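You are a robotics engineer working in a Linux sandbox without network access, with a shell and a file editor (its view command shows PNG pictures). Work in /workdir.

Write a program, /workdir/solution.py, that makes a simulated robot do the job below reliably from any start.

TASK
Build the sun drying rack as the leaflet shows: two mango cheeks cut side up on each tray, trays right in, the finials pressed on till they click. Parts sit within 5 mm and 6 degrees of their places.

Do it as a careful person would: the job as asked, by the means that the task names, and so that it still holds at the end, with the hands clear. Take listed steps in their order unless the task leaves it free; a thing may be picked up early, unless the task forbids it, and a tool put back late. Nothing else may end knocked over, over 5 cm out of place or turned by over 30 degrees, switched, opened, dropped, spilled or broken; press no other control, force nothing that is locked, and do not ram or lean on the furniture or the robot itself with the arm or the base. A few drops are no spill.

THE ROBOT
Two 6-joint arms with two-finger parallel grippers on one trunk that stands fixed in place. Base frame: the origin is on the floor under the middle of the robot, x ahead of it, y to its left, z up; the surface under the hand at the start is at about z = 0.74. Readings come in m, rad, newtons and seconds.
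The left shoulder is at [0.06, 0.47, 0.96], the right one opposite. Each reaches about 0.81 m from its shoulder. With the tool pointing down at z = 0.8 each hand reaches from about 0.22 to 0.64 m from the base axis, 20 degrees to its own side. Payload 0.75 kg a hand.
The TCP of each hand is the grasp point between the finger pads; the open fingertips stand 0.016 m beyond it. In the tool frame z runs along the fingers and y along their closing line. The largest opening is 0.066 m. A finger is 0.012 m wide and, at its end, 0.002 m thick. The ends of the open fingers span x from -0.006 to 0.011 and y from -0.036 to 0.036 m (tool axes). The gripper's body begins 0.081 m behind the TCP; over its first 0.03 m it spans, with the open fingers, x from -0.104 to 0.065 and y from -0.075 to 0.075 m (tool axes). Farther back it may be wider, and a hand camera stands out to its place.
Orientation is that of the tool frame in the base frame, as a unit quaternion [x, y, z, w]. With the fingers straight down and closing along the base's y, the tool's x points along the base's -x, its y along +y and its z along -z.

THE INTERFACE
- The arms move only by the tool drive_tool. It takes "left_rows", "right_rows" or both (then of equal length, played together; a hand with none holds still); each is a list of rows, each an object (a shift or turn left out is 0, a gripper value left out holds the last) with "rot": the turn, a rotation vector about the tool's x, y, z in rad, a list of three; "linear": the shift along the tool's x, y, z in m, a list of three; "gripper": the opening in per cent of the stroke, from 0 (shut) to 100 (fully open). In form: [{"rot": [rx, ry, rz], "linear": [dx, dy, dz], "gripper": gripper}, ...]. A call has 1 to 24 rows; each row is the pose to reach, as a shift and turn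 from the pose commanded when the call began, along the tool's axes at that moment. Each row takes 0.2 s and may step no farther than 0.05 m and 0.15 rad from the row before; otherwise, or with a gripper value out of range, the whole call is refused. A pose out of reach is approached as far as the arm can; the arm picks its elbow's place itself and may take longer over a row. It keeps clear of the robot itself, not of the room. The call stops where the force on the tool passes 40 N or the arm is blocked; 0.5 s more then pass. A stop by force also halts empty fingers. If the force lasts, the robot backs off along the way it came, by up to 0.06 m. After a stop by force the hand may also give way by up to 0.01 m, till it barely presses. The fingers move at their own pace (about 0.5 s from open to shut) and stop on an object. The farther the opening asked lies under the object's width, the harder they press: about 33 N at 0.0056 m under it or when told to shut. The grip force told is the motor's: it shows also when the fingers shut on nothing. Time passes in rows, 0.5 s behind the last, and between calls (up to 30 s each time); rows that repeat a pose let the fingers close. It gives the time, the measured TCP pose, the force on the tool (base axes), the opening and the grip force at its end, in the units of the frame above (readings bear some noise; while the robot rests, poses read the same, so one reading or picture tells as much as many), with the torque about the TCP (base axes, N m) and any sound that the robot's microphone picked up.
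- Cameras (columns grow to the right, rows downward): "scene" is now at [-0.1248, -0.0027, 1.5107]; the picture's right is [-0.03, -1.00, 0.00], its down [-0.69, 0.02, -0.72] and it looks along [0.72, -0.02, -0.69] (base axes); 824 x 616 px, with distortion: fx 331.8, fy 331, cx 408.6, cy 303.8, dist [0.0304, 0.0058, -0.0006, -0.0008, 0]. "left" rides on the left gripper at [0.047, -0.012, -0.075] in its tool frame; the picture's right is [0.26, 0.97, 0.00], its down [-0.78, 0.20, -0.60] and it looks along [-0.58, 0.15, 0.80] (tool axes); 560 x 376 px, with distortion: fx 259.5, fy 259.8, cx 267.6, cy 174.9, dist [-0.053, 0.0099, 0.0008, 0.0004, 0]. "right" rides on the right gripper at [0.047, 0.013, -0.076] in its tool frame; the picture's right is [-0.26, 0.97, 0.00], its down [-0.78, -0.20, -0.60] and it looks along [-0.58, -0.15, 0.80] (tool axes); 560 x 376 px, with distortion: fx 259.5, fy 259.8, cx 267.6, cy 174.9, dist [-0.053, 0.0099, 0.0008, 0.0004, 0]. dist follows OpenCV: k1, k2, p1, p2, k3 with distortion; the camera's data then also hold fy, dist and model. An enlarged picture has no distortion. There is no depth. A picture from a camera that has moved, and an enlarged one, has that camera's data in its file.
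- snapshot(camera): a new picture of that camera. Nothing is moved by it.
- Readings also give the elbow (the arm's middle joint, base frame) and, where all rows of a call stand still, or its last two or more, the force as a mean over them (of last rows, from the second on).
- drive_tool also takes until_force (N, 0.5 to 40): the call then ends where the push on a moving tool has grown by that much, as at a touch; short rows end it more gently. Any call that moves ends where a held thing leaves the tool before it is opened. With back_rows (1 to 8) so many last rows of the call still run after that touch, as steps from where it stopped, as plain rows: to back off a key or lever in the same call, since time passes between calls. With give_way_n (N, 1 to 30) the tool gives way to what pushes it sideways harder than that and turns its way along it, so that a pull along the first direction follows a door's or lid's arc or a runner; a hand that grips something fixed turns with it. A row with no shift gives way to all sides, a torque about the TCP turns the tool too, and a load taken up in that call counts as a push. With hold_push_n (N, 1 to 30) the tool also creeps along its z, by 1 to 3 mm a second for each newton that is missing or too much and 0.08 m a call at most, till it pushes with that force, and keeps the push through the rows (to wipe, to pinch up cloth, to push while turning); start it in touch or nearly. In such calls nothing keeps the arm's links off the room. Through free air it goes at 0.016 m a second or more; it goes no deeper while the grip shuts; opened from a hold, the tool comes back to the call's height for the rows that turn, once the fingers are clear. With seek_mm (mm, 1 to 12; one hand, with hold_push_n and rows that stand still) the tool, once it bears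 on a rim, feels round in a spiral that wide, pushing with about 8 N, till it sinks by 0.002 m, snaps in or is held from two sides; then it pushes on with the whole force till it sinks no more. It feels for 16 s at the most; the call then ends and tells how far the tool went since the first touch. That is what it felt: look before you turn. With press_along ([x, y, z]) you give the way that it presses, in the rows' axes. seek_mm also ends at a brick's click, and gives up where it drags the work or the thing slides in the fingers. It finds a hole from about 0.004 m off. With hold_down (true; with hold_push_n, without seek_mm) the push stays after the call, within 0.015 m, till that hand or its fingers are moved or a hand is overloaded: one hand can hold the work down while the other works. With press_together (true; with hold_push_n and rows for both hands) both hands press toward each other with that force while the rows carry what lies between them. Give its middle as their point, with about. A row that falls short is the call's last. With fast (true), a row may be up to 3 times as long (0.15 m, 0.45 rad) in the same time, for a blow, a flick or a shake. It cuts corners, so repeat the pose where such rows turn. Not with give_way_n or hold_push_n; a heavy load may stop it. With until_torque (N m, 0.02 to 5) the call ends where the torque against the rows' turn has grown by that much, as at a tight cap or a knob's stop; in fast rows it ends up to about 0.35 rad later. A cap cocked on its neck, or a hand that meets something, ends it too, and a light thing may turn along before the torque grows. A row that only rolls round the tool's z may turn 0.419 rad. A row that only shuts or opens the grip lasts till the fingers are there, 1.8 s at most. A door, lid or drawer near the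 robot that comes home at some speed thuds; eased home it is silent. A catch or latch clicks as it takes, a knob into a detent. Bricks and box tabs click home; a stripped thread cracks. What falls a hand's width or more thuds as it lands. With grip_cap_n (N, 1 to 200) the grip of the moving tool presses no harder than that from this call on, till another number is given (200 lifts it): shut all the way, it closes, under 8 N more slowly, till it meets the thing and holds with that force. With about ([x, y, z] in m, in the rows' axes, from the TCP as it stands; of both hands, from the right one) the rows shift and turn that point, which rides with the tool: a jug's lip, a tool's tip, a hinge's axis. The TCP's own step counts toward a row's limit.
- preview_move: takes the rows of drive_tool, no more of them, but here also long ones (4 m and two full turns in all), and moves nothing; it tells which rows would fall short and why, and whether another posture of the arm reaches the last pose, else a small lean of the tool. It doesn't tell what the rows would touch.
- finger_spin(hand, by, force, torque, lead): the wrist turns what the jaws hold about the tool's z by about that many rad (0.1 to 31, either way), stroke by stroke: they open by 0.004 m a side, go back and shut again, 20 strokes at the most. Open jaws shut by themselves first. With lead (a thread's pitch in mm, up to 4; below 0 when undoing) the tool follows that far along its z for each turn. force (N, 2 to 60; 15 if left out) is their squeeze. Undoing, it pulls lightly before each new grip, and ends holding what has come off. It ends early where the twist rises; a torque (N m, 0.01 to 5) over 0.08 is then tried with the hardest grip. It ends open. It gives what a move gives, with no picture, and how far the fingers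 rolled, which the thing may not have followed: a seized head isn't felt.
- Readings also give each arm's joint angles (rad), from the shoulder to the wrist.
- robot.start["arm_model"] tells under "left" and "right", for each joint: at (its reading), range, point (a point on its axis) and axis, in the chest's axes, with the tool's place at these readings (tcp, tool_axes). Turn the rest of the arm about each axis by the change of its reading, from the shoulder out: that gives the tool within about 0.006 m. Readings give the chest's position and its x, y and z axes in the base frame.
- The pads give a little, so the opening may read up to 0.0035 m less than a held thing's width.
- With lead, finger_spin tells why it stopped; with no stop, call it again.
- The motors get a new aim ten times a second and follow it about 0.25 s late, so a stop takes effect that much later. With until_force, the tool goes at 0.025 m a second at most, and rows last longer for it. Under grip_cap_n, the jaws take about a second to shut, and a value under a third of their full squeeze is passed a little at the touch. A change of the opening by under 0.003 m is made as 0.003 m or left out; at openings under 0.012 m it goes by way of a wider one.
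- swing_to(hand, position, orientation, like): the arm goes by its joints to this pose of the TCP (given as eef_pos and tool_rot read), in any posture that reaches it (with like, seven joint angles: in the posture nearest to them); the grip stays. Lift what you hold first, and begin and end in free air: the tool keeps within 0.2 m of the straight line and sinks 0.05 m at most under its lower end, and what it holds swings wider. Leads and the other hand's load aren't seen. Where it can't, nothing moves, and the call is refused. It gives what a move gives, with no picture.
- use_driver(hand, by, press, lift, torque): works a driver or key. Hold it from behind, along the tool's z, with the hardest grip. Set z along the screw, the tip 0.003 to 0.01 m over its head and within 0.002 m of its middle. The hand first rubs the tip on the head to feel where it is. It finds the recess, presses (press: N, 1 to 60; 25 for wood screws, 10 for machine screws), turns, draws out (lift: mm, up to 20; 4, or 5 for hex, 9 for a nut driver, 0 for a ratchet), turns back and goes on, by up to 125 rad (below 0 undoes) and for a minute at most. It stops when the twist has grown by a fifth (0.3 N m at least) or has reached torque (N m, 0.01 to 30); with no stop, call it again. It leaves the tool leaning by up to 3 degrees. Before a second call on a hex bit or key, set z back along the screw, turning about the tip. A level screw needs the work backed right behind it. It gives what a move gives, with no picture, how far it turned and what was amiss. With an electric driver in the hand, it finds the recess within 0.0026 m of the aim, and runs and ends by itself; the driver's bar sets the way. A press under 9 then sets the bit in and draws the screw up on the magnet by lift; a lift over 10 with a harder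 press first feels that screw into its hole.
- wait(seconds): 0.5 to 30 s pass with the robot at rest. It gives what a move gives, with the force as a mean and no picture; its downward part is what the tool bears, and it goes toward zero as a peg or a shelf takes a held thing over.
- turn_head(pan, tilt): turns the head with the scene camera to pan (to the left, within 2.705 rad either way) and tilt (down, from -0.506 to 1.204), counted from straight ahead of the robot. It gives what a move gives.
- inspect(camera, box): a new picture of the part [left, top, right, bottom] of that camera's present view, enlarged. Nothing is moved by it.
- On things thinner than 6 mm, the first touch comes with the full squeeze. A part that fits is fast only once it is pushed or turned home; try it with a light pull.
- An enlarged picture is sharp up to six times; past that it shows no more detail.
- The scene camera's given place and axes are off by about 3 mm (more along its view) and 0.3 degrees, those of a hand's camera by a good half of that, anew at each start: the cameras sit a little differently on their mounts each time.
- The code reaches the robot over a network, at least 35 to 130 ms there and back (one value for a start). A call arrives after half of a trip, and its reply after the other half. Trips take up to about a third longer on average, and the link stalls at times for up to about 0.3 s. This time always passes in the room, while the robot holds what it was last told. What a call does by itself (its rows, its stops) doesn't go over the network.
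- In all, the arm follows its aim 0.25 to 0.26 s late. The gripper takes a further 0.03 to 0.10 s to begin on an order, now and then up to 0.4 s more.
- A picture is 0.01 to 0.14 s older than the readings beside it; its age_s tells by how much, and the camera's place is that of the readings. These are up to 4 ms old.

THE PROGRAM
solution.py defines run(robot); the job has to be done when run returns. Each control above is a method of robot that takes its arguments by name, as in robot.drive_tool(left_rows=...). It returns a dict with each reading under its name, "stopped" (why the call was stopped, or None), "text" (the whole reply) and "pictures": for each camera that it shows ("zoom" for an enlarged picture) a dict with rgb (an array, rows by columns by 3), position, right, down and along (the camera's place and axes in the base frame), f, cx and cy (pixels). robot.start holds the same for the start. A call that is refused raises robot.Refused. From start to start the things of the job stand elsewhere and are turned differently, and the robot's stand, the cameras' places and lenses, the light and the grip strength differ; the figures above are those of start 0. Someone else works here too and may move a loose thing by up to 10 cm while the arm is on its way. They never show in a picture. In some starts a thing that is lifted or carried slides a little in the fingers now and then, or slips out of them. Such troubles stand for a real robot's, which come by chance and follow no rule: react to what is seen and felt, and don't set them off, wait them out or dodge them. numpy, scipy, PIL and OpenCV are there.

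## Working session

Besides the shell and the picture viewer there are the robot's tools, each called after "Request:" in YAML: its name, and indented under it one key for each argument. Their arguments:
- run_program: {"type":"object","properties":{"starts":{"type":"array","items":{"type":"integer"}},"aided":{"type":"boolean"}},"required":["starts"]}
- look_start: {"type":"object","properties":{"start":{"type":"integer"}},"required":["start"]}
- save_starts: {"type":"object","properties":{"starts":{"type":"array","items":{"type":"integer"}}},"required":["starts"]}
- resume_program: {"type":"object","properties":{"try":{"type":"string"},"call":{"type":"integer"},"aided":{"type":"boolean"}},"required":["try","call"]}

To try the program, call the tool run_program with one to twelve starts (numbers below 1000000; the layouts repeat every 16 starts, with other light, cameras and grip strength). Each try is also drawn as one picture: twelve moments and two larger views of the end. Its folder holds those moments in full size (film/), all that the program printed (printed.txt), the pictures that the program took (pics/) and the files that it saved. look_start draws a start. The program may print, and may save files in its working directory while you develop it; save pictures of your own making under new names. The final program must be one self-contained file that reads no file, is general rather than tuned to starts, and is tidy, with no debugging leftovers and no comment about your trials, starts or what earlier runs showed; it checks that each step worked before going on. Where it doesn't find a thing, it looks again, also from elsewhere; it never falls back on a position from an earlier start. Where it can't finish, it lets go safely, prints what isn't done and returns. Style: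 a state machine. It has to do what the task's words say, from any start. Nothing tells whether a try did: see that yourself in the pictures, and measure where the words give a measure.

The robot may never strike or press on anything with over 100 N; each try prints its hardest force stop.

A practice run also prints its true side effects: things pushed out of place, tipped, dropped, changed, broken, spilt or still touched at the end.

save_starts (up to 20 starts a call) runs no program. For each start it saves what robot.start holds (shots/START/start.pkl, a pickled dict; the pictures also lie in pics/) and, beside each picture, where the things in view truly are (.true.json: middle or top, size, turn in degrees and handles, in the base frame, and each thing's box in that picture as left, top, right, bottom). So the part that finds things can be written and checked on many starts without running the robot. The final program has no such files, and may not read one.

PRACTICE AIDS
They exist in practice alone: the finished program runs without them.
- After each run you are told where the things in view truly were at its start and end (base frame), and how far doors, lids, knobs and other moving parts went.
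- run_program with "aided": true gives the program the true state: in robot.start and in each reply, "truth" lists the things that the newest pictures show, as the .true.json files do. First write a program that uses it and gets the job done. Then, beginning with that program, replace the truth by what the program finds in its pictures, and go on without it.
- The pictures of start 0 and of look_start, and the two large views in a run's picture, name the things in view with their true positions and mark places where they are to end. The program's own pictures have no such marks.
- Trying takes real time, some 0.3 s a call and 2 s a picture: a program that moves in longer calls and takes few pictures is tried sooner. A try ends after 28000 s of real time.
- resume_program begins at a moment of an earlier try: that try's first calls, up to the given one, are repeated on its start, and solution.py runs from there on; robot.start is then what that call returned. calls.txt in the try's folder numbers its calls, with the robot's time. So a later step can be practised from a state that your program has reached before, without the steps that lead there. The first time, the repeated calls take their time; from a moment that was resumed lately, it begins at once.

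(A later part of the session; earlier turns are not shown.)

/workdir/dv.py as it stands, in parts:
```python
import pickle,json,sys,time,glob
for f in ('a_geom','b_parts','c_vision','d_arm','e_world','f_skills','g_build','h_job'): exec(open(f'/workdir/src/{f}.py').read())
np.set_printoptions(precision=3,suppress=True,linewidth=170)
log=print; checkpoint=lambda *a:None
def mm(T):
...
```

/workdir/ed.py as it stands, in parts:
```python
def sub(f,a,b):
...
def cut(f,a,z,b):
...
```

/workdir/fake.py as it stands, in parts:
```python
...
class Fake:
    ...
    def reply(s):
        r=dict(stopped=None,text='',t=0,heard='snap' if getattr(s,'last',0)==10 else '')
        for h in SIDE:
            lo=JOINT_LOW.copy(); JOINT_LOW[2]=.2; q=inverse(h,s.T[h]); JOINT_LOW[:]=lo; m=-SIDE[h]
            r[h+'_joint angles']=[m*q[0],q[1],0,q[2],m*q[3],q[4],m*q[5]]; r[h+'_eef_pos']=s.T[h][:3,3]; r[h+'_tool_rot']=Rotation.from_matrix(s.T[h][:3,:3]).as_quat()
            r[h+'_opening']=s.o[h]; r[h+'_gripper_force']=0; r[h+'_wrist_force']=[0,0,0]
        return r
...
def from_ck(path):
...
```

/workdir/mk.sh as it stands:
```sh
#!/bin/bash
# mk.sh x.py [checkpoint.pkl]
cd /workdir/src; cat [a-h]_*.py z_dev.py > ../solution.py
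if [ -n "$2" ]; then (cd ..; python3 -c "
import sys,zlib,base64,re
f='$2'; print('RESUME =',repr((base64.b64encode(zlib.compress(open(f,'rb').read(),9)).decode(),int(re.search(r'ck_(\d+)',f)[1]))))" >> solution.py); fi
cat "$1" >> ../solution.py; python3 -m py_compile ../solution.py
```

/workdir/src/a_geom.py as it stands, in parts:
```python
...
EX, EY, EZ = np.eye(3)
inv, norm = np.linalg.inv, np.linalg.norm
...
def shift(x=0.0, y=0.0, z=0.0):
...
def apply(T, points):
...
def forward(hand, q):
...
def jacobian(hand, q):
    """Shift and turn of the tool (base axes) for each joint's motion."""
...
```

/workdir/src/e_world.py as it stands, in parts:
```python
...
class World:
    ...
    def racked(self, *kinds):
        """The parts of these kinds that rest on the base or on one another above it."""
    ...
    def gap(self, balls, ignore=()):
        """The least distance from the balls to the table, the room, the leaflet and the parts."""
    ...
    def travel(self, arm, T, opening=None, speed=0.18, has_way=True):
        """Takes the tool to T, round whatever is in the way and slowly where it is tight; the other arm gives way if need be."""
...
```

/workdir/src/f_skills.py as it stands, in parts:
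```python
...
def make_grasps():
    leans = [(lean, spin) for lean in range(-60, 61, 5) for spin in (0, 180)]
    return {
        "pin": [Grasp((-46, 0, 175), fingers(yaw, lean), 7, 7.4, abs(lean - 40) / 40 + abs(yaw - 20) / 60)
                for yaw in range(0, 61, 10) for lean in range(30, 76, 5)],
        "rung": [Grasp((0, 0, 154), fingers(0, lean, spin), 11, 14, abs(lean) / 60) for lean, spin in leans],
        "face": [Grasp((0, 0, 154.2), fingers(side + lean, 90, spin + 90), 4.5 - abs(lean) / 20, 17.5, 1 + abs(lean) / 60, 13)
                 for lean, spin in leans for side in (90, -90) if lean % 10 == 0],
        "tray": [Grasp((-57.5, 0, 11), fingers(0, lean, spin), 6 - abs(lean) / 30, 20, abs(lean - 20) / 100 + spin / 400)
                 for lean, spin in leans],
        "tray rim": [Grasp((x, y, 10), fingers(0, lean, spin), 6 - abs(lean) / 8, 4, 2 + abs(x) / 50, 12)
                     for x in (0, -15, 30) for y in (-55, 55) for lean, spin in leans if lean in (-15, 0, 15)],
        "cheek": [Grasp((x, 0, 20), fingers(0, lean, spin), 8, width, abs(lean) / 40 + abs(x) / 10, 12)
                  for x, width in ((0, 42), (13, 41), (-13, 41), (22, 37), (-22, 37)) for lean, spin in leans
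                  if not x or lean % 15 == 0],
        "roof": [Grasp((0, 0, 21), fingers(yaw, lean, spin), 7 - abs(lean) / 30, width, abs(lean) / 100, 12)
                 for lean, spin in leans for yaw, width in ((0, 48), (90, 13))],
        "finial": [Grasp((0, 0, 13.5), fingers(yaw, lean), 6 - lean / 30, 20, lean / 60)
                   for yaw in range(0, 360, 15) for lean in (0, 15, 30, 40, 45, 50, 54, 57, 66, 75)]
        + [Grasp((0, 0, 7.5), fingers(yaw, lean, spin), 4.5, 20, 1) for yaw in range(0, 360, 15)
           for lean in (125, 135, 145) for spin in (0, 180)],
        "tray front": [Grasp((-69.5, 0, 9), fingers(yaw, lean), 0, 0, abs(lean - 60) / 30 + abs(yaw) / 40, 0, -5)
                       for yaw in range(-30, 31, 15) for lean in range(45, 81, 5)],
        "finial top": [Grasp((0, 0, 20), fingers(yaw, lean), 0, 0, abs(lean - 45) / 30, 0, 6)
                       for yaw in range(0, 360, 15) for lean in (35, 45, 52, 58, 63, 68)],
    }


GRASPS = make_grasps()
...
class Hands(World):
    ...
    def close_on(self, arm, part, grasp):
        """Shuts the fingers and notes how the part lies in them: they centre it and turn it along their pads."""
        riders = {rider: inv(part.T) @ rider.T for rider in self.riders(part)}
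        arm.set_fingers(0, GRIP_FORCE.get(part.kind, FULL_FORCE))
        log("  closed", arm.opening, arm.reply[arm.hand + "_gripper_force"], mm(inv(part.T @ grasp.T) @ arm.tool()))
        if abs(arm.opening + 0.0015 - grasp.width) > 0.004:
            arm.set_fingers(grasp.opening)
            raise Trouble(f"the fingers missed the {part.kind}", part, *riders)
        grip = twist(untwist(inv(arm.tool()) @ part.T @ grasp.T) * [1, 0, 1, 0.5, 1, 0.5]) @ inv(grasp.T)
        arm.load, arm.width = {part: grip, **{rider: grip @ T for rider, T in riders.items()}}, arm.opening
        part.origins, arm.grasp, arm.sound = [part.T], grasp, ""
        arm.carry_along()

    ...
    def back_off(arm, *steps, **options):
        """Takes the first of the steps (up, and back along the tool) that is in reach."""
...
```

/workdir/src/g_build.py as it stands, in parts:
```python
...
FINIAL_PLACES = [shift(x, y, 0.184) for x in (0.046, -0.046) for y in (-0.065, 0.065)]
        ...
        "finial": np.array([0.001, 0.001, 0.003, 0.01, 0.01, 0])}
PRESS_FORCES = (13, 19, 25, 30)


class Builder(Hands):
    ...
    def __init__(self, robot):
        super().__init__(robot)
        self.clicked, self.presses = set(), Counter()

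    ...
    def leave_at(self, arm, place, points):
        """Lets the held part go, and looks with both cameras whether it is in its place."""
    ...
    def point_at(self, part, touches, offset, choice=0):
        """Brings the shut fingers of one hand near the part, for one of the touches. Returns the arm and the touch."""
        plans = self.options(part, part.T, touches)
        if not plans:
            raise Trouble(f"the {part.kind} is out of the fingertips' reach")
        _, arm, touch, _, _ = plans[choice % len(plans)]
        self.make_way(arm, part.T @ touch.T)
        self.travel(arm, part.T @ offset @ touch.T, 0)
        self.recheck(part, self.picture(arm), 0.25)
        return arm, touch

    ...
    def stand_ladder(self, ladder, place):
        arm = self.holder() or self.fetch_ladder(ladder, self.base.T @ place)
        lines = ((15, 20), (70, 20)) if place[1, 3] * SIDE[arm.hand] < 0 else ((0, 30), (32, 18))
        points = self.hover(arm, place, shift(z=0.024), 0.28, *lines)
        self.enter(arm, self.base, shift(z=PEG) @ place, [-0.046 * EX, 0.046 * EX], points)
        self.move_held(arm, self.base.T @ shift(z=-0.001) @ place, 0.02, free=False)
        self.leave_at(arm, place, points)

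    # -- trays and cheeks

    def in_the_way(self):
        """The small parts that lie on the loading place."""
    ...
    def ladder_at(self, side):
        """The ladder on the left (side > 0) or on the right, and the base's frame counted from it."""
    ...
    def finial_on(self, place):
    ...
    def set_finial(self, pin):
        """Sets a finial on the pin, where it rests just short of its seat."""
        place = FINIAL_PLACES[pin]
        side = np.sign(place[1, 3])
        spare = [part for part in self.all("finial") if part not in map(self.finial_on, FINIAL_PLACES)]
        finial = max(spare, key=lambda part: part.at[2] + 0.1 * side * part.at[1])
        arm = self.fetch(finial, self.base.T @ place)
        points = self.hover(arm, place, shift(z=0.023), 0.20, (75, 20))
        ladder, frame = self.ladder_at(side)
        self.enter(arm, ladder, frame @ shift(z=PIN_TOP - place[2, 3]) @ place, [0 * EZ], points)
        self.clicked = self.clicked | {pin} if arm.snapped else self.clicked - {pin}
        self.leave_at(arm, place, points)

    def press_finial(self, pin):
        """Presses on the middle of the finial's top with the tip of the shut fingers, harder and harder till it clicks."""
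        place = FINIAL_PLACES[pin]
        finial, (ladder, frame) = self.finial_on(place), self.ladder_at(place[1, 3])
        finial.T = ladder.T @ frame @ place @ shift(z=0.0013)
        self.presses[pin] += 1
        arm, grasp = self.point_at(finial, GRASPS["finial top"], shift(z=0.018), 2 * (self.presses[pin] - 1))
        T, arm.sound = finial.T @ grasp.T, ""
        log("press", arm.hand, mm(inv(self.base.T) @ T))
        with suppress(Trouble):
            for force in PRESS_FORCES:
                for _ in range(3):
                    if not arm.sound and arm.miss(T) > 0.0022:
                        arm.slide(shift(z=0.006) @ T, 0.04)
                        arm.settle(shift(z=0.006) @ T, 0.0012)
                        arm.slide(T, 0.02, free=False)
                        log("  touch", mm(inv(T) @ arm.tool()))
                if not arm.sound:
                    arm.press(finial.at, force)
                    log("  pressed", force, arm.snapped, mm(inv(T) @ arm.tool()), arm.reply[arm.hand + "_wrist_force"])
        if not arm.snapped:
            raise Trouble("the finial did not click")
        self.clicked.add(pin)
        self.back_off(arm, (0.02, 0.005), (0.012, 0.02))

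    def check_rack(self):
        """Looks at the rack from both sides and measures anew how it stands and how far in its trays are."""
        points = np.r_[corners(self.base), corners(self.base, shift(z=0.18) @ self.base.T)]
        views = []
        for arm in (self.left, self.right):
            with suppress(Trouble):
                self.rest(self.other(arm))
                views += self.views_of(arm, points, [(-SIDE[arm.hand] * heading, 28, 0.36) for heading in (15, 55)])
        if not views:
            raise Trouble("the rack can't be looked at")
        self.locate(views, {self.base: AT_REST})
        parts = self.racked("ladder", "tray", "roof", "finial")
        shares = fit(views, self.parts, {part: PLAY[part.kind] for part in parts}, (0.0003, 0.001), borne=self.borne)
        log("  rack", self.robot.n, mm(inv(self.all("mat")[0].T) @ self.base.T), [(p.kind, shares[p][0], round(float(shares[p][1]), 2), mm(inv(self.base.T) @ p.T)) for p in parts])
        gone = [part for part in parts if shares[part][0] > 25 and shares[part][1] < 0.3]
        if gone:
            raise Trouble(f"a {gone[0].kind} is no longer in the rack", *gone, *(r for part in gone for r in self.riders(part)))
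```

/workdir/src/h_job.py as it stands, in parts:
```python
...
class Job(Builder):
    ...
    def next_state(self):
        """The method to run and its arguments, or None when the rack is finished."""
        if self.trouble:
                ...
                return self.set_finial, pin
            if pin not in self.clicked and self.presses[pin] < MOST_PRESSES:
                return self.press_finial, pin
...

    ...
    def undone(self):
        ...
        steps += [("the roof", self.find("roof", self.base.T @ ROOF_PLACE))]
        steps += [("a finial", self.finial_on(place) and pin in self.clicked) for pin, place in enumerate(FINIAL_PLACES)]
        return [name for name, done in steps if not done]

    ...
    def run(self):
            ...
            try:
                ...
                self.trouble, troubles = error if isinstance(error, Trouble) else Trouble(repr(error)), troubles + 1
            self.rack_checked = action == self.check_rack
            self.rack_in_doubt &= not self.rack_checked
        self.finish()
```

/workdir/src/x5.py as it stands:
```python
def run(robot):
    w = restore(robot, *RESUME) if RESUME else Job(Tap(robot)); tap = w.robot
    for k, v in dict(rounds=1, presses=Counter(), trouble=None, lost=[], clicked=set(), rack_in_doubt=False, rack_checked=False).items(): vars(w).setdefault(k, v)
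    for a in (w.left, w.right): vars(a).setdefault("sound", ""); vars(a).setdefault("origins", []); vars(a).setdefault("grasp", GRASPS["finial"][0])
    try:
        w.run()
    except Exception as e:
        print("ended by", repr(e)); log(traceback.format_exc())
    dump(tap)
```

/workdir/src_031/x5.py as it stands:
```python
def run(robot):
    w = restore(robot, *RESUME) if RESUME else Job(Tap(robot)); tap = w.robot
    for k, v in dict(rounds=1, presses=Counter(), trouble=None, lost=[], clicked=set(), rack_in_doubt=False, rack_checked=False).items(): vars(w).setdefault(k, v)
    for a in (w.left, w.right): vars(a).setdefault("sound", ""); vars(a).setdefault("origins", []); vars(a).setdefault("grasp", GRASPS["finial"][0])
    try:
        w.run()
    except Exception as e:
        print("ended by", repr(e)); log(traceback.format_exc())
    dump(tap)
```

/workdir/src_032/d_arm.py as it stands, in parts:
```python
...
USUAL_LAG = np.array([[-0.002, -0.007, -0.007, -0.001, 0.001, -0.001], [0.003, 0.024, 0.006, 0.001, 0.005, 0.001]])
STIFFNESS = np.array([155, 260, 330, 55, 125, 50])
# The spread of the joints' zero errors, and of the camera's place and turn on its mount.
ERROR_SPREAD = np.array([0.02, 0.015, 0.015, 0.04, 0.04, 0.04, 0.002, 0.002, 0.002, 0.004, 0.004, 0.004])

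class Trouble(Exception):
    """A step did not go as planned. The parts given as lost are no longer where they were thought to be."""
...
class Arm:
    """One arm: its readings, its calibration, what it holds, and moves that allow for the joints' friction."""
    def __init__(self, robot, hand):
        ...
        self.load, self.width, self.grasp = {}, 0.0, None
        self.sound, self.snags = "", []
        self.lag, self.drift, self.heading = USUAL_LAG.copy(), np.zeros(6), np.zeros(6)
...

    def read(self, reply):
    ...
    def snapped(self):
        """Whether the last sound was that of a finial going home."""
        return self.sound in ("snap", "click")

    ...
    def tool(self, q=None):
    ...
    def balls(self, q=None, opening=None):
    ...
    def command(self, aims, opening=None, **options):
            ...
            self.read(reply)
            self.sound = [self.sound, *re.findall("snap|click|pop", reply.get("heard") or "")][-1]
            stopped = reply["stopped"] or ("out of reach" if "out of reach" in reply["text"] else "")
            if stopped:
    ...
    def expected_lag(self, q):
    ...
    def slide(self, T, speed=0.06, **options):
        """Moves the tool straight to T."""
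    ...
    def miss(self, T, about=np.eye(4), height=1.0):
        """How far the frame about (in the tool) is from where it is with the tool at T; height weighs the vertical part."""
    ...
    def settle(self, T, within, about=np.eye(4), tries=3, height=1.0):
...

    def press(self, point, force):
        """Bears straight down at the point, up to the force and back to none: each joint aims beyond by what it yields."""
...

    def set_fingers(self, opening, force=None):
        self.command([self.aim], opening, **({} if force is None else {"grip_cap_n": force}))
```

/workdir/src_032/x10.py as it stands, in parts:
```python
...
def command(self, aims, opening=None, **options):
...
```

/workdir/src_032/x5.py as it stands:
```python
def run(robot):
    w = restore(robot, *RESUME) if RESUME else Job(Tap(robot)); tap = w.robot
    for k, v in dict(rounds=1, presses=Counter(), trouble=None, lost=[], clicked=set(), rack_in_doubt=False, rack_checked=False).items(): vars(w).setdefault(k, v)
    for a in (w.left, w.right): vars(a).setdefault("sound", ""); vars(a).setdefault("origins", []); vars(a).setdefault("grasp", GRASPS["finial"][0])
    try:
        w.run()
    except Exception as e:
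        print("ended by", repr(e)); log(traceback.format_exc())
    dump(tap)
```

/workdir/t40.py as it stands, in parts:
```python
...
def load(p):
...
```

```bash
cd /workdir && cp -r src src_033 && cat > e1.py <<'EOF'
from ed import *
cut('d_arm','    def press(self, point, force):','    def set_fingers','''    def press(self, point):
        """Bears straight down at the point, harder step by step till there is a sound or the tool slides, and lets up again.

        Each joint aims beyond its place by what it yields. Returns the force that was reached."""
        start, rest, heard = self.tool(), self.goal - self.expected_lag(self.goal), len(self.sounds)
        yields = jacobian(self.hand, self.q).T @ np.r_[-EZ, np.cross(point - start[:3, 3], -EZ)] / STIFFNESS
        for force in PRESS_FORCES:
            self.command([forward(self.hand, rest + force * yields)])
            slid = apply(self.tool() @ inv(start), point) - point
            log("  pressed", force, (slid * 1e3).round(1), self.sounds)
            if self.sounds[heard:] or norm(slid * [1, 1, 0.6]) > 0.0033:
                break
        self.command([forward(self.hand, rest + share * force * yields) for share in (0.5, 0)])
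        return force

''')
sub('d_arm','STIFFNESS = np.array([155, 260, 330, 55, 125, 50])\n','STIFFNESS = np.array([155, 260, 330, 55, 125, 50])\nPRESS_FORCES = (4, 8, 12, 16, 20, 24, 28, 32)\n')
sub('d_arm','self.sound, self.snags = "", []','self.sounds, self.snags = [], []')
sub('d_arm','''        """Whether the last sound was that of a finial going home."""
        return self.sound in ("snap", "click")''','''        """Whether a finial was heard going home, and none coming off."""
        return bool(self.sounds) and "pop" not in self.sounds''')
sub('d_arm','''            self.sound = [self.sound, *re.findall("snap|click|pop", reply.get("heard") or "")][-1]
''','''            self.sounds += re.findall("snap|click|pop", reply.get("heard") or "")
''')
sub('f_skills','part.origins, arm.grasp, arm.sound = [part.T], grasp, ""','part.origins, arm.grasp = [part.T], grasp')
sub('f_skills','0, 0, abs(lean - 45) / 30, 0, 6)','0, 0, abs(lean - 45) / 30, 8, 6)')
sub('g_build','PRESS_FORCES = (13, 19, 25, 30)\n','''# A finial that is home stands lower than this over the roof's underside; one that was heard to click is given some grace.
FINIAL_HOME, GRACE = 0.0103, 0.00025
''')
sub('g_build','self.clicked, self.presses = set(), Counter()','self.home, self.pressed, self.presses = set(), set(), Counter()')
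sub('g_build','"""Brings the shut fingers of one hand near','"""Brings the fingertips of one hand near')
sub('g_build','self.travel(arm, part.T @ offset @ touch.T, 0)','self.travel(arm, part.T @ offset @ touch.T, touch.opening)')
sub('g_build','''        self.clicked = self.clicked | {pin} if arm.snapped else self.clicked - {pin}
        self.leave_at(arm, place, points)
''','''        self.leave_at(arm, place, points)
        if arm.snapped:
            self.pressed.add(pin)
            self.home.add(pin)
''')
sub('g_build','''        place = FINIAL_PLACES[pin]
        side = np.sign(place[1, 3])
''','''        self.pressed.discard(pin)
        self.home.discard(pin)
        place = FINIAL_PLACES[pin]
        side = np.sign(place[1, 3])
''')
cut('g_build','    def press_finial','    def check_rack','''    def press_finial(self, pin):
        """Presses the finial till it clicks, with the fingertips a little apart so that its round top keeps them centred."""
        place = FINIAL_PLACES[pin]
        finial, (ladder, frame) = self.finial_on(place), self.ladder_at(place[1, 3])
        finial.T = ladder.T @ frame @ place @ shift(z=0.0013)
        self.presses[pin] += 1
        arm, touch = self.point_at(finial, GRASPS["finial top"], shift(z=0.018), 2 * (self.presses[pin] - 1))
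        log("press", arm.hand, mm(inv(self.base.T) @ finial.T @ touch.T))
        for back in (0.0005, 0.002):
            T = shift(*-back * (finial.T @ touch.T)[:3, 2] * [1, 1, 0]) @ finial.T @ touch.T
            self.touch_down(arm, T)
            force = 0 if arm.sounds else arm.press(finial.at)
            if arm.sounds or force == PRESS_FORCES[-1]:
                self.pressed.add(pin)
            if arm.sounds:
                break
        if not arm.snapped:
            raise Trouble("the finial did not click")
        self.home.add(pin)
        self.back_off(arm, (0.02, 0.005), (0.012, 0.02))

    @staticmethod
    def touch_down(arm, T):
        """Lowers the fingertips to T from just above, and does it over if they land beside it."""
        for _ in range(3):
            arm.slide(shift(z=0.006) @ T, 0.04)
            arm.settle(shift(z=0.006) @ T, 0.0012)
            arm.slide(T, 0.02, free=False)
            log("  touch", mm(inv(T) @ arm.tool()))
            if arm.sounds or arm.miss(T) < 0.0022:
                break

''')
sub('g_build','''        """Looks at the rack from both sides and measures anew how it stands and how far in its trays are."""''','''        """Looks at the rack from both sides and measures how it stands, how far in its trays are and how low its finials."""''')
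sub('g_build','''        gone = [part for part in parts''','''        heights = {pin: apply(inv(roof.T), finial.at)[2] for roof in self.racked("roof")
                   for pin, finial in enumerate(map(self.finial_on, FINIAL_PLACES)) if finial}
        self.home = {pin for pin in self.pressed if heights.get(pin, 1) < FINIAL_HOME + GRACE * (pin in self.home)}
        log("  heights", {k: round(float(v) * 1e3, 2) for k, v in heights.items()}, self.pressed, self.home)
        gone = [part for part in parts''')
sub('h_job','if pin not in self.clicked and','if pin not in self.home and')
sub('h_job','and pin in self.clicked)','and pin in self.home)')
sub('h_job','''            self.rack_checked = action == self.check_rack
            self.rack_in_doubt &= not self.rack_checked
''','''            self.rack_checked = action == self.check_rack
            self.rack_in_doubt &= not self.rack_checked
            if "pop" in self.left.sounds + self.right.sounds:
                self.home, self.rack_in_doubt = set(), True
            self.left.sounds, self.right.sounds = [], []
''')
sub('x5','clicked=set(), ','home=set(vars(w).get("clicked", ())), pressed=set(vars(w).get("clicked", ())), ')
sub('x5','setdefault("sound", "")','setdefault("sounds", [])')
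EOF
python3 e1.py && grep -n "sound\b\|clicked" src/[a-h]*.py src/x10.py src/x11.py; sed -i "s/heard='snap' if getattr(s,'last',0)==10 else ''/heard=''/" fake.py && cat >> fake.py <<'EOF'
_press=Arm.press
def press(s,point):
    f=_press(s,point); s.sounds.append('snap'); return f
Arm.press=press
STIFFNESS*=100
EOF
./mk.sh x5.py && head -20 dv.py && timeout 500 python3 t21.py 0 1 5 14
```

```text
src/d_arm.py:247:        """Bears straight down at the point, harder step by step till there is a sound or the tool slides, and lets up again.
import pickle,json,sys,time,glob
for f in ('a_geom','b_parts','c_vision','d_arm','e_world','f_skills','g_build','h_job'): exec(open(f'/workdir/src/{f}.py').read())
np.set_printoptions(precision=3,suppress=True,linewidth=170)
log=print; checkpoint=lambda *a:None
def mm(T):
    v=untwist(T); return np.r_[v[:3]*1e3,np.degrees(v[3:])].round(1)
def campose(p):
    U,_,V=np.linalg.svd(np.c_[p['right'],p['down'],p['along']]); return pose(U@V,p['position'])
def overlay(v,scene,k=2,rot=True,used=None):
    im=cv2.resize(v.rgb,None,fx=k,fy=k,interpolation=cv2.INTER_CUBIC)
    e=Edges(v,used or scene,scene,2)
    hit=(e.merit*(np.abs(e.offsets)<1)).max(1)
    for (a,b),h,c in zip((e.uv+.5)*k-.5,hit,e.crease): cv2.circle(im,(int(a*16),int(b*16)),14,(80,120,255) if c else (0,255,255) if h>.15 else (255,0,255),-1,cv2.LINE_AA,4)
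    return np.ascontiguousarray(np.rot90(im,2)) if rot else im
def sheet(ims,cols,path='/workdir/pics/a.png'):
    h=max(i.shape[0] for i in ims); w=max(i.shape[1] for i in ims); S=np.zeros((h*-(-len(ims)//cols),w*cols,3),np.uint8)
    for k,i in enumerate(ims): S[k//cols*h:,k%cols*w:][:i.shape[0],:i.shape[1]]=i
    cv2.imwrite(path,S[...,::-1])
def true_scene(st):
    th=json.load(open(f'/workdir/shots/{st%16}/pics/000_scene.true.json'))['things']
The rack is built.
0 416 23  lR1.78>0.88 lR0.99 lR1.52>0.93 cR1.23>1.32 fL1.33>1.45 fL1.16>1.21 tL1.70>0.86 tR0.87>1.43 cR1.32>1.01 cR1.66>0.81 tR1.43>0.87 tL2.33>1.08 tR1.43>0.83 tR0.83>1.43 cR1.74>1.08 cR1.97>0.81 tR1.43>0.83 tL2.15>0.88 tR0.86>1.46 cR2.16>1.10 cR1.73>0.81 tR1.46>0.86 rR1.09>1.31 rR2.08>0.84 fR0.96>0.94 fL2.17>0.90 fR1.05>1.21 fL2.18>0.89
     way left 0.014
     way left 0.014
     way right 0.009
     way right 0.009
     way right 0.009
     way right 0.009
     way right 0.009
The rack is built.
1 366 22  lR1.80>0.89 lR0.63>0.75 cR1.37>1.46 tL1.72>0.87 tR0.95>1.46 cR1.53>1.24 cR1.94>0.89 tR1.46>0.95 tL2.59>0.71 tR0.90>1.46 cR1.96>1.24 cR2.22>0.89 tR1.46>0.90 tL2.28>1.02 tR0.81>1.46 cR2.11>1.29 cR2.40>0.89 tR1.46>0.81 rR1.25>0.92 fR0.98>0.89 fL2.42>1.02 fR1.03>1.58 fL2.04>0.87
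The rack is built.
5 459 42  lR1.65>0.93 lR0.92 lR0.93>0.88 fL0.85>1.12 tL1.32>0.87 tR1.43>1.50 tR1.55>0.91 tR0.92>1.55 cR1.72>1.03 cR1.51>0.88 tR1.55>0.91 tL2.33>0.84 tR1.11>1.50 tR1.55>0.87 tR0.87>1.55 cR1.63>1.03 cR1.91>0.88 tR1.55>0.87 tL1.76>0.84 tR1.11>1.50 tR1.59>0.92 tR0.92>1.59 cR2.13>1.11 cR1.72>0.90 tR1.59>0.92 rR0.87>1.68 rR2.21>0.89 fR1.20>0.90 fL1.65>0.85 fL0.98>0.76 fR0.90>1.35 fL1.90>0.91
     way left 0.014
     way left 0.004
     way right 0.009
     way right 0.009
     way left 0.004
     way right 0.009
     way right 0.009
The rack is built.
14 380 21  lR1.94>1.21 lR0.97>0.96 cR1.76>1.92 tL1.41>0.92 tR1.70>1.25 tR1.25>1.70 cR1.70>1.48 cR2.05>1.22 tR1.70>1.25 tL1.54>0.76 tR1.21>1.70 cR2.05>1.48 cR2.32>1.22 tR1.70>1.21 tL2.25>0.71 tR1.14>1.70 cR2.15>1.53 cR2.44>1.22 tR1.70>1.14 rR1.40>0.95 fR1.51>1.18 fL2.29>0.90 fR1.06>1.59 fR0.93>1.05
```

```bash
cd /workdir && ./mk.sh x5.py runs/033_start86/ck_0665_press_finial.pkl
```

```text
(no output)
```

Request:
resume_program:
  try: "runs/033_start86"
  call: 665

```text
start 86: the program ran to its end; ended at 1111 s after 135 calls; force stops 0; side effects: none; picture: runs/040_start86/film.png
truly, at the start (base frame, m): ladder side middle [0.575, -0.157, 0.842], turned -90.0 degrees; ladder side middle [0.575, -0.222, 0.842], turned -90.0 degrees; cane tray middle [0.573, 0.168, 0.757], turned -90.0 degrees; mango cheek middle [0.373, -0.15, 0.759], turned 90.0 degrees; mango cheek middle [0.447, -0.182, 0.759], turned -5.0 degrees; cane tray middle [0.573, 0.333, 0.757], turned -90.0 degrees; mango cheek middle [0.359, -0.321, 0.759], turned -95.0 degrees; mango cheek middle [0.447, -0.287, 0.759], turned 0.0 degrees; cane tray middle [0.398, 0.327, 0.757], turned -16.0 degrees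; mango cheek middle [0.366, -0.405, 0.759], turned 119.0 degrees; mango cheek middle [0.447, -0.392, 0.759], turned 5.0 degrees; net roof middle [0.603, -0.34, 0.763], turned -149.0 degrees; red finial middle [0.349, 0.215, 0.758], turned -46.0 degrees; red finial middle [0.422, 0.205, 0.758], turned 5.0 degrees; red finial middle [0.363, 0.086, 0.758], turned -24.0 degrees; red finial middle [0.427, 0.035, 0.758], turned -40.0 degrees
truly, at the end (base frame, m): ladder side middle [0.571, 0.043, 0.85], turned -90.0 degrees; ladder side middle [0.571, -0.076, 0.851], turned 90.0 degrees; cane tray middle [0.554, -0.016, 0.795], turned -90.0 degrees; cane tray middle [0.554, -0.016, 0.887], turned -90.0 degrees; mango cheek middle [0.569, 0.01, 0.847], turned -89.0 degrees; mango cheek middle [0.571, -0.044, 0.847], turned 91.0 degrees; cane tray middle [0.554, -0.016, 0.841], turned -90.0 degrees; mango cheek middle [0.571, 0.012, 0.893], turned 89.0 degrees; mango cheek middle [0.57, -0.043, 0.893], turned 91.0 degrees; net roof middle [0.571, -0.016, 0.937], turned -90.0 degrees; red finial middle [0.617, 0.048, 0.942], turned -27.0 degrees; red finial middle [0.525, 0.048, 0.942], turned 13.0 degrees; red finial middle [0.525, -0.08, 0.942], turned -18.0 degrees; red finial middle [0.617, -0.08, 0.942], turned -29.0 degrees
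The rack is built.
```

```bash
cd /workdir && grep -E "press|touch|TROUBLE|heights|checkpoint" runs/040_start86/log.txt | cut -c1-170
```

```text
== checkpoint 665 press_finial t 944.5 0
press left [42.1 68.1 222.6 | 52.5 126.5 -21.3]
  touch [-0.7 0.0 -0.9 | 0.1 0.1 0.1]
  pressed 4 [ 1.  -1.3 -1. ] []
  pressed 8 [ 1.1 -1.1 -0.8] []
  pressed 12 [ 1.2 -0.4 -1.7] []
  pressed 16 [ 1.4  0.1 -2.1] ['snap']
== checkpoint 677 set_finial t 956.2 32
== checkpoint 708 press_finial t 989.5 94
press right [-51.7 -65.0 222.6 | -0.2 134.8 -0.1]
  touch [-0.0 1.0 1.0 | -0.3 0.1 0.0]
  pressed 4 [ 0.2 -1.2 -0.3] []
  pressed 8 [ 0.5 -1.1 -0.2] []
  pressed 12 [ 0.7 -1.5 -0.5] []
  pressed 16 [ 0.  -1.4 -1.3] ['snap']
== checkpoint 719 set_finial t 1004.7 125
== checkpoint 749 press_finial t 1040.3 171
press right [-50.8 59.8 222.5 | -52.4 126.3 22.0]
  touch [0.2 -1.6 -0.9 | -0.0 -0.1 0.4]
  pressed 4 [ 0.5 -0.1 -0.8] []
  pressed 8 [-0.6 -0.4 -2.2] []
  pressed 12 [-1.  -0.5 -2.4] []
  pressed 16 [-1.5 -1.5 -2.9] []
  pressed 20 [-1.3 -2.  -2.6] []
  pressed 24 [-1.8 -2.8 -2.9] []
  touch [-0.1 1.2 -0.7 | -0.1 0.0 -0.1]
  pressed 4 [ 0.3  0.1 -1.1] []
  pressed 8 [ 0.2 -0.4 -1.9] []
  pressed 12 [-0.3 -0.6 -2.5] []
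  pressed 16 [-0.3 -1.2 -3.1] []
  pressed 20 [-0.4 -1.7 -3.1] []
  pressed 24 [-0.7 -1.6 -3.2] []
  pressed 28 [-0.7 -1.8 -3.3] []
  pressed 32 [-0.6 -1.9 -3.4] []
TROUBLE 777 the finial did not click
== checkpoint 777 recover t 1070.6 213
== checkpoint 777 press_finial t 1070.6 213
press left [-52.2 64.1 222.5 | -0.1 134.9 0.4]
  touch [-1.7 0.9 -0.9 | -0.1 -0.1 -0.1]
  pressed 4 [ 1.4 -0.3 -1.4] []
  pressed 8 [ 1.4 -0.4 -1.7] []
  pressed 12 [ 0.6  0.2 -3. ] ['snap']
== checkpoint 790 check_rack t 1089.3 230
  heights {0: 9.44, 1: 9.6, 2: 9.8, 3: 10.02} {0, 1, 2, 3} {0, 1, 2, 3}
```

```bash
cd /workdir && cat > t44.py <<'EOF'
exec(open('fake.py').read())
w=from_ck('runs/040_start86/ck_0777_recover.pkl')
for a in (w.left,w.right): print(a.hand, apply(inv(w.base.T), a.tool()[:3,3]), w.gap(a.balls()), a.q, a.goal)
print(w.trouble, w.rack_in_doubt)
EOF
python3 t44.py; grep -n "" runs/040_start86/log.txt | sed -n '/checkpoint 749/,/checkpoint 790/p' | grep -v "pressed\|touch" | cut -c1-200; sed -n '/^77[0-9]/p' runs/040_start86/calls.txt | cut -c1-150
```

```text
left [-0.226  0.377  0.272] 0.12211220157626197 [-0.335 -0.357  2.098 -0.086  1.112  0.052] [-0.335 -0.357  2.098 -0.086  1.112  0.052]
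right [-0.05   0.063  0.28 ] 0.0586738292921467 [ 0.84   0.663  0.92  -0.021  0.646  0.063] [ 0.84   0.663  0.92  -0.021  0.646  0.063]
the finial did not click False
54:== checkpoint 749 press_finial t 1040.3 171
55:  recheck 752 finial 25 0.88 [-0.3 -0.4 0.0 | -0.0 -0.0 -0.0]
56:press right [-50.8 59.8 222.5 | -52.4 126.3 22.0]
73:TROUBLE 777 the finial did not click
74:== checkpoint 777 recover t 1070.6 213
75:== checkpoint 777 press_finial t 1070.6 213
76:   fits [(32, 0.78), (32, 0.78)]
77:  recheck 780 finial 32 0.78 [-0.1 -0.0 0.0 | -0.0 -0.0 -0.0]
78:press left [-52.2 64.1 222.5 | -0.1 134.9 0.4]
82:   # 788 1086.7 ['heard: snap']
84:   rss 118
85:== checkpoint 790 check_rack t 1089.3 230
770 1064.0 s drive_tool
771 1064.8 s drive_tool
772 1065.6 s drive_tool
773 1066.4 s drive_tool
774 1067.2 s drive_tool
775 1068.2 s drive_tool
776 1069.0 s drive_tool
777 1070.6 s drive_tool
778 1075.1 s drive_tool
779 1078.8 s drive_tool
```

```bash
cd /workdir && cat t24.py; python3 - <<'EOF'
import pickle,numpy as np
V,C=pickle.load(open('runs/040_start86/log.pkl','rb'))
for n,name,kw,r in C:
    if 764<=n<=778 and name=='drive_tool':
        rows=kw.get('right_rows') or kw.get('left_rows'); print(n,list(kw),len(rows),np.round(np.array(rows[-1]['linear'])*1e3,1),np.round(r['right_eef_pos'],4),r['right_wrist_force'],r['t'])
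EOF
```

```text
from dv import *
def trace(d,a,b):
    V,C=load_run(d); last={}
    for n,name,kw,r in C:
        if name=='drive_tool':
            h='left' if 'left_rows' in kw else 'right'; rows=kw[h+'_rows']; T=tool_in(r,h)
            if a<=n<=b and h in last:
                cmd=last[h][:3,:3]@np.array(rows[-1]['linear'])*1e3
                print(n,h,len(rows),'cmd',cmd.round(1),'got',((T[:3,3]-last[h][:3,3])*1e3).round(1),'z',round(T[2,3]*1e3,1),'F',r[h+'_wrist_force'],'open',r[h+'_opening'],r.get('heard') or '')
            last[h]=T
        elif a<=n<=b: print(n,name,kw.get('camera'))
if __name__=='__main__': trace(sys.argv[1],int(sys.argv[2]),int(sys.argv[3]))
764 ['right_rows'] 2 [-23.8   2.2 -24.3] [0.5218 0.0348 0.9823] [3.0, 2.9, -4.5] 1058.7
765 ['right_rows'] 1 [15.   3.2 15.6] [0.5207 0.0365 0.9844] [-0.4, -1.3, -1.2] 1059.5
766 ['right_rows'] 1 [1.5 0.9 2.3] [0.5193 0.0389 0.9913] [-10.9, -11.0, -2.4] 1060.3
767 ['right_rows'] 1 [10.1 -1.3  7.1] [0.5187 0.0385 0.9831] [3.7, 1.8, 3.5] 1061.1
768 ['right_rows'] 3 [ 5.4 -1.1  6. ] [0.519  0.0392 0.9762] [-0.5, 0.1, 3.2] 1062.3
769 ['right_rows'] 1 [ 8.5 -0.5  6.1] [0.5194 0.0392 0.9755] [1.4, 3.0, 8.7] 1063.1
770 ['right_rows'] 1 [ 8.5 -0.5  6.1] [0.5193 0.0388 0.9749] [-1.8, -2.7, 10.2] 1064.0
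771 ['right_rows'] 1 [ 8.4 -0.5  6.2] [0.5188 0.0389 0.9742] [1.5, 3.0, 16.2] 1064.8
772 ['right_rows'] 1 [ 8.4 -0.5  6.2] [0.5187 0.0385 0.974 ] [2.7, 6.1, 21.1] 1065.6
773 ['right_rows'] 1 [ 8.3 -0.5  6.2] [0.5187 0.0379 0.9739] [-8.6, -9.9, 17.7] 1066.4
774 ['right_rows'] 1 [ 8.3 -0.5  6.2] [0.5185 0.038  0.9737] [-2.8, -2.5, 23.6] 1067.2
775 ['right_rows'] 1 [ 8.2 -0.5  6.3] [0.5184 0.0381 0.9735] [1.0, 0.2, 29.9] 1068.2
776 ['right_rows'] 1 [ 8.2 -0.5  6.3] [0.5185 0.0381 0.9735] [10.1, 10.6, 37.0] 1069.0
777 ['right_rows'] 2 [-61.7   4.  -55.7] [0.5224 0.0419 1.034 ] [2.1, 2.0, -3.6] 1070.6
778 ['right_rows'] 18 [ 242.5 -146.4 -334.7] [ 0.339  -0.3581  1.0464] [7.6, 3.4, 2.0] 1075.1
```

```bash
cd /workdir && python3 - <<'EOF'
import pickle,numpy as np
V,C=pickle.load(open('runs/040_start86/log.pkl','rb'))
for n,name,kw,r in C:
    if n in (776,777): print(n,{k:v for k,v in r.items() if not k.startswith('left') and k!='text'}); print([l for l in r['text'].split('\n') if not l.startswith(('left_','right_'))])
for n,name,kw,r in C:
    if 755<=n<=765 and name=='drive_tool':
        rows=kw.get('right_rows') or kw.get('left_rows'); print(n,list(kw),len(rows),np.round(np.array(rows[-1]['linear'])*1e3,1),np.round(r['right_eef_pos'],4),r['right_wrist_force'],r['t'])
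EOF
```

```text
776 {'stopped': None, 't': 1069.0, 'right_eef_pos': [0.5185, 0.0381, 0.9735], 'right_tool_rot': [-0.352, 0.853, 0.16, 0.351], 'right_wrist_force': [10.1, 10.6, 37.0], 'right_torque': [-0.29, -0.16, -0.01], 'right_opening': 0.0082, 'right_gripper_force': 0.1, 'right_joint angles': [0.841, 0.728, 0.0, 0.944, -0.023, 0.681, 0.07], 'right_elbow': [0.223, -0.2881, 1.144], "right joints allow a turn about the tool's z of": [2.967, -3.142], 'chest position': [-0.0005, -0.0001, 0.96], 'chest axes': [[1.0, 0.0, 0.0006], [0.0, 1.0, 0.0], [-0.0006, 0.0, 1.0]]}
['t: 1069.0', "right joints allow a turn about the tool's z of: [2.967, -3.142]", 'chest position: [-0.0005, -0.0001, 0.96]', 'chest axes: [[1.0, 0.0, 0.0006], [0.0, 1.0, 0.0], [-0.0006, 0.0, 1.0]]']
777 {'stopped': None, 't': 1070.6, 'right_eef_pos': [0.5224, 0.0419, 1.034], 'right_tool_rot': [-0.344, 0.829, 0.184, 0.401], 'right_wrist_force': [2.1, 2.0, -3.6], 'right_torque': [-0.15, 0.13, 0.0], 'right_opening': 0.008, 'right_gripper_force': 0.1, 'right_joint angles': [0.84, 0.663, 0.0, 0.92, -0.021, 0.646, 0.063], 'right_elbow': [0.2149, -0.2981, 1.1601], "right joints allow a turn about the tool's z of": [2.967, -3.142], 'chest position': [-0.0, -0.0001, 0.96], 'chest axes': [[1.0, 0.0, 0.0], [0.0, 1.0, 0.0], [0.0, 0.0, 1.0]]}
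['t: 1070.6', "right joints allow a turn about the tool's z of: [2.967, -3.142]", 'chest position: [-0.0, -0.0001, 0.96]', 'chest axes: [[1.0, 0.0, 0.0], [0.0, 1.0, 0.0], [0.0, 0.0, 1.0]]']
755 ['right_rows'] 1 [-2.3 -3.7 -4.4] [0.5209 0.0391 0.9824] [13.1, 14.0, 1.6] 1050.4
756 ['right_rows'] 3 [20.5 -1.8 21. ] [0.5218 0.0374 0.9764] [5.9, 4.5, 4.0] 1051.6
757 ['right_rows'] 1 [ 8.5 -0.6  6.1] [0.522  0.0377 0.9758] [4.1, 5.4, 6.8] 1052.5
758 ['right_rows'] 1 [ 8.5 -0.6  6.1] [0.5214 0.0376 0.9746] [2.4, 4.8, 9.7] 1053.3
759 ['right_rows'] 1 [ 8.4 -0.6  6.2] [0.521  0.0373 0.9743] [3.0, 4.2, 13.8] 1054.2
760 ['right_rows'] 1 [ 8.4 -0.6  6.2] [0.5204 0.0367 0.9743] [-2.5, -1.3, 13.9] 1055.0
761 ['right_rows'] 1 [ 8.3 -0.6  6.2] [0.5204 0.0362 0.9743] [3.7, 4.0, 19.2] 1055.8
762 ['right_rows'] 1 [ 8.3 -0.6  6.2] [0.52   0.0353 0.9742] [10.3, 12.5, 26.3] 1056.6
763 ['right_rows'] 2 [-47.5   3.2 -40.6] [0.5211 0.0342 0.9768] [-9.1, -8.5, -1.8] 1057.6
764 ['right_rows'] 2 [-23.8   2.2 -24.3] [0.5218 0.0348 0.9823] [3.0, 2.9, -4.5] 1058.7
765 ['right_rows'] 1 [15.   3.2 15.6] [0.5207 0.0365 0.9844] [-0.4, -1.3, -1.2] 1059.5
```

```bash
cd /workdir && for r in 035 036 037 038 039; do echo == $r; cut -c1-260 runs/${r}_start86/printed.txt; done; cat t43.py; python3 t43.py 033 030 | cut -c1-200 | tail -30
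```

```text
== 035
touch [ 1.6 -1.5  1.5] ramp -5.8,-3.3,-4.6
touch [-1.  -1.6  7.7] step 0.8,-0.2,0.5 0.2,0.3,0.3 -2.9,3.5,-12.8pop
touch [-0.4  0.3 -7.5] gain 0.8,-0.8,-1.1 1.1,0.7,-1.2 0.7,-0.0,-1.6 1.0,0.8,-1.4 1.0,1.8,-1.8 1.1,2.0,-1.9 0.4,0.6,-0.9
touch [-0.2 -0.8 -7.4] ramp 0.7,-0.0,-1.7 0.4,-1.6,-1.1thud
touch [ 1.7  1.2 -1.5] step -0.4,0.3,-6.7 -0.6,0.5,-7.5 -0.3,0.3,-7.8 -0.3,1.2,-7.6 -0.2,2.3,-7.2 -0.5,2.1,-7.3 -1.1,1.8,-7.2
touch [ 0.4  0.1 -0.3] gain -0.6,0.1,-7.8 -0.4,-1.2,-8.1
touch [-0.7 -1.9 -2.6] ramp 0.2,0.7,-6.4 -0.3,0.5,-5.9
touch [ 1.9  0.9 -4.5] step -0.4,1.5,-3.3 -0.7,2.1,-4.1 0.1,1.1,-4.3 -0.2,1.3,-4.3 -0.1,2.1,-4.8 -0.0,2.2,-4.8 -0.9,2.0,-4.0
touch [0.  2.1 0.6] gain -1.2,0.2,-6.9 -0.8,0.0,-8.9
touch [0.  1.2 1. ] ramp -0.7,0.8,-9.8
touch [ 0.4 -0.8  0.2] step -0.9,1.2,-4.6 -2.1,1.4,-8.7
touch [ 0.   0.8 -5.8] gain -0.0,0.4,-2.2 0.4,-0.6,-2.9 0.2,-0.0,-2.7 0.3,0.5,-2.7 0.3,2.4,-2.8 0.5,1.5,-3.3 0.1,-1.2,-2.4
== 036
8.0 at [ 0.4 -0.2  1.5] 0.9,-0.6,-0.7 0.8,0.1,-1.0 0.2,-0.3,-1.0 0.1,-0.4,-1.9 -0.1,0.2,-1.7 
8.0 at [ 1.3 -0.1  1.2] 0.4,-0.1,-0.4 0.7,-0.6,-2.1 0.5,-0.4,-1.7 -1.0,0.4,-2.3 -1.1,0.3,-2.0 
8.0 at [1.  2.2 1.1] 1.1,0.0,-1.3 1.1,0.5,-1.5 0.4,1.4,-2.1 -1.3,1.1,-2.3snap -1.3,1.4,-2.4 
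8.0 at [ 1.  -3.3  0.9] -0.5,0.1,-0.9 0.1,0.4,-1.8 -0.6,0.8,-2.3 -1.0,1.0,-2.0 -0.8,1.4,-2.1 
8.0 at [ 4.  -0.7 -0.5] -0.8,0.5,-0.4 -0.6,0.7,-0.3 -1.0,1.1,-0.3 -1.2,1.3,-0.3 -1.7,2.3,-0.6 
8.0 at [-2.7  1.9  0.1] 1.3,-1.2,-0.5 1.3,-0.8,-1.0 0.9,0.4,-0.9 -0.0,0.6,-1.2 -1.5,2.2,-0.6 
8.0 at [-1.1  5.4  0.2] -0.4,0.7,-0.4 -0.5,1.1,-0.6 -0.6,1.2,-0.8 -0.1,0.6,-0.9 -0.2,1.2,-1.0 
8.0 at [-0.6 -6.  -0.6] 1.6,-0.3,0.2 1.5,-0.4,-0.2 1.1,0.2,-0.6 1.0,0.4,-0.2 -0.3,1.7,-0.6 
0.0 at [ 1.  -0.   1.3] -1.0,0.1,-1.7 -0.8,0.3,-1.7 -0.5,0.5,-1.9 -0.9,0.8,-2.2 -1.2,0.7,-2.7 
0.0 at [ 0.7  1.9 -0.2] 0.5,-0.0,-0.2 0.8,0.2,-0.9 0.5,0.6,-0.5 -0.0,0.9,-1.0 -0.3,1.1,-0.8 
0.0 at [0.5 3.2 0.2] 0.9,-0.8,-1.0 1.5,-0.7,-0.9 -0.2,0.2,-1.1 -0.5,1.2,-0.9 -0.7,1.1,-1.0 
0.0 at [ 2.4 -0.1  0.3] 0.5,-0.3,-0.8 1.0,-0.0,-0.7 1.1,-0.4,-0.7 0.5,0.4,-1.3 0.1,0.5,-1.3 
0.0 at [-3.1  0.1  0.1] -0.3,0.0,-0.5 0.0,-0.4,-0.5 0.4,-0.1,-0.6 -0.0,0.3,-1.1 -0.8,0.8,-1.1 
0.0 at [ 1.  -2.7  1.5] -0.5,-0.8,-2.2 -0.5,-0.3,-2.1 -1.1,0.1,-2.5 -0.5,-0.4,-2.4 -0.7,0.2,-2.5 
0.0 at [ 1.6 -4.5 -0.5] 0.0,-0.2,-0.0 -0.2,0.3,-0.2 -0.1,0.5,-0.4 -0.4,1.1,-0.5 -0.8,1.8,-0.7 
[[0.4, -0.4, 0.52], [-0.4, 3.59, 0.08], [0.52, 0.08, 2.67]]
== 037
0.0 at [ 2.7 -3.4  0.9] 1.2,-1.1,-1.5 0.1,-2.6,-5.6 
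0.0 at [ 2.5 -1.4  0.7] 1.5,-2.7,-1.4 -1.0,-3.7,-5.0 
0.0 at [ 0.4 -1.6  0.8] 1.9,0.3,-0.1 1.9,0.4,-0.6 1.0,-1.7,-1.5 -0.1,-4.3,-4.9 
0.0 at [5.1 4.3 6.9] -5.1,1.0,-19.2 thud
0.0 at [ 2.8  0.1 -1. ] -1.1,0.6,-7.1 
0.0 at [ 0.8 -0.9 -0.2] -2.9,-0.5,-9.0 
[[0.41, -0.4, 0.52], [-0.4, 3.59, 0.07], [0.52, 0.07, 2.67]]
== 038
8.0 at [ 2.8 -3.4  0.7] -0.3,0.8,-0.2 -0.3,1.1,-0.7 -0.8,1.0,-1.5 -0.0,1.2,-1.4 -0.0,0.9,-2.2 -0.3,1.2,-2.8snap 
[[0.41, -0.4, 0.52], [-0.4, 3.61, 0.07], [0.52, 0.07, 2.66]]
== 039
6.1 at [ 2.7 -3.8  0.5] 0.6,-0.0,0.0 0.4,0.5,-0.2 0.3,-0.1,-1.2 0.3,0.2,-1.5 -0.2,0.2,-1.6 -0.2,0.2,-2.5 -0.1,-0.2,-2.5 
6.1 at [ 3.2 -2.   0.7] -1.2,-1.1,-0.8 -0.4,-1.3,-1.7 -0.8,-3.0,-2.5 
6.1 at [-1.2 -2.1  0.7] 0.6,0.3,-0.2 0.8,1.0,-0.4 0.9,0.6,-0.4 0.2,1.2,-1.3 0.5,0.9,-2.0snap 0.7,0.9,-2.4 0.2,0.9,-2.4 
[[0.42, -0.4, 0.53], [-0.4, 3.6, 0.07], [0.53, 0.07, 2.67]]
import re,glob,sys,numpy as np
num=lambda s:[float(x) for x in re.findall(r'-?\d+\.\d+',s)]
for d in sorted(sum((glob.glob(f'runs/{p}_start*') for p in sys.argv[1:]),[])):
    try: L=open(d+'/log.txt').read().split('\n')
    except: continue
    out=[]
    for l in L:
        if l.startswith('press '): v=num(l); out.append(f"\n {d[5:]} {l.split()[1][0]} {'F' if v[0]>0 else 'N'}{'L' if v[1]>0 else 'R'} lean{v[2]:.0f}"); t=None
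        elif l.startswith('  touch'): t=num(l)
        elif 'heard' in l and 'pop' in l: out.append(' POP')
        elif l.startswith('  pressed'):
            v=num(l); f=l.split()[1]; ok=l.split()[2]=='True'
            out.append(f" |{'' if t is None else 't%.1f'%t[1]} {f}{'*' if ok else ''} y{v[1]:.1f} fw{(v[2]-v[0])*.707:.1f} dn{(v[2]+v[0])*.707:.1f}"); t=None
    print(''.join(out),end='')
 033_start85 l FL lean219 |t0.5 13* y0.1 fw0.8 dn-1.1
 033_start85 r NR lean223 |t0.3 13* y-0.1 fw0.2 dn0.9
 033_start85 l NL lean222 |t0.4 13* y1.5 fw0.0 dn-0.4
 033_start86 r FR lean223 |t1.8 13* y0.7 fw-1.1 dn2.0
 033_start86 l FL lean223 POP |t-1.1 13 y-5.6 fw-1.1 dn18.2
 033_start86 r FR lean222 |t-0.5 13 y-0.5 fw0.2 dn0.2 | 19* y-1.4 fw-1.4 dn1.6
 033_start86 l FL lean222 |t0.6 13 y-5.9 fw1.8 dn1.2 POP |t0.1 19 y-5.0 fw0.8 dn4.1
 033_start86 l FL lean222 |t0.6 13 y0.1 fw0.1 dn-0.6 | 19 y0.1 fw-1.8 dn-1.1 | 25 y0.5 fw-1.4 dn-0.6 | 30 y2.3 fw-1.1 dn-1.3
 033_start86 l FL lean221 |t-0.4 13 y0.3 fw0.0 dn-0.0 | 19 y0.4 fw-0.8 dn-0.1 | 25 y-2.8 fw0.7 dn0.0 |t-0.3 30 y-0.5 fw-1.0 dn-0.1
 033_start86 l FL lean221 |t-0.9 13 y-1.7 fw0.9 dn-0.4 | 19 y-1.8 fw0.5 dn-0.2 | 25 y-1.6 fw1.4 dn0.4 | 30 y-0.2 fw1.6 dn0.5
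 033_start87 r FR lean222 |t0.0 13* y-0.4 fw0.8 dn-0.6
 033_start87 l FL lean222 |t0.5 13* y-0.1 fw0.8 dn-1.1
 033_start87 r NR lean222 |t-1.1 13* y-0.4 fw1.2 dn-0.2
 033_start87 r NL lean222 |t-0.4 13 y-0.0 fw-0.1 dn-1.2 | 19* y-0.5 fw-0.3 dn-0.3
 033_start90 r FR lean222 |t-0.6 13* y-0.2 fw-0.2 dn-0.4
 033_start90 r FL lean222 |t-0.7 13* y-1.1 fw0.9 dn0.1
 033_start90 r NR lean222 |t-1.6 13* y-0.7 fw1.5 dn0.6
 033_start90 r NL lean222 |t0.1 13 y-0.5 fw0.8 dn-1.6 | 19* y-1.2 fw0.1 dn-0.4
 033_start93 r FR lean222 |t1.2 13 y0.6 fw0.8 dn-1.2 | 19* y0.1 fw1.0 dn0.1
 033_start93 r FL lean222 |t0.9 13* y1.0 fw0.1 dn-0.4
 033_start93 r NR lean223 |t-0.4 13* y-0.6 fw0.8 dn0.1
 033_start93 r NL lean222 |t-0.7 13* y-0.4 fw0.0 dn-0.4
 033_start94 r FR lean222 |t0.6 13 y0.5 fw1.1 dn-0.8 | 19* y-0.2 fw0.7 dn0.0
 033_start94 r FL lean222 |t-1.7 13* y-2.0 fw1.1 dn1.1
 033_start94 r NR lean222 |t0.1 13* y-1.1 fw-0.3 dn1.6
 033_start94 r NL lean222 |t0.2 13* y0.2 fw0.6 dn1.6
 033_start97 r FR lean223 |t-0.5 13 y-1.5 fw1.0 dn-0.1 | 19* y-1.6 fw0.4 dn0.7
 033_start97 l FL lean222 |t1.5 13* y0.6 fw0.9 dn0.1
 033_start97 r NR lean223 |t-0.6 13* y-0.3 fw0.0 dn1.0
 033_start97 r NL lean222 |t1.0 13* y0.1 fw-0.7 dn1.7
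```

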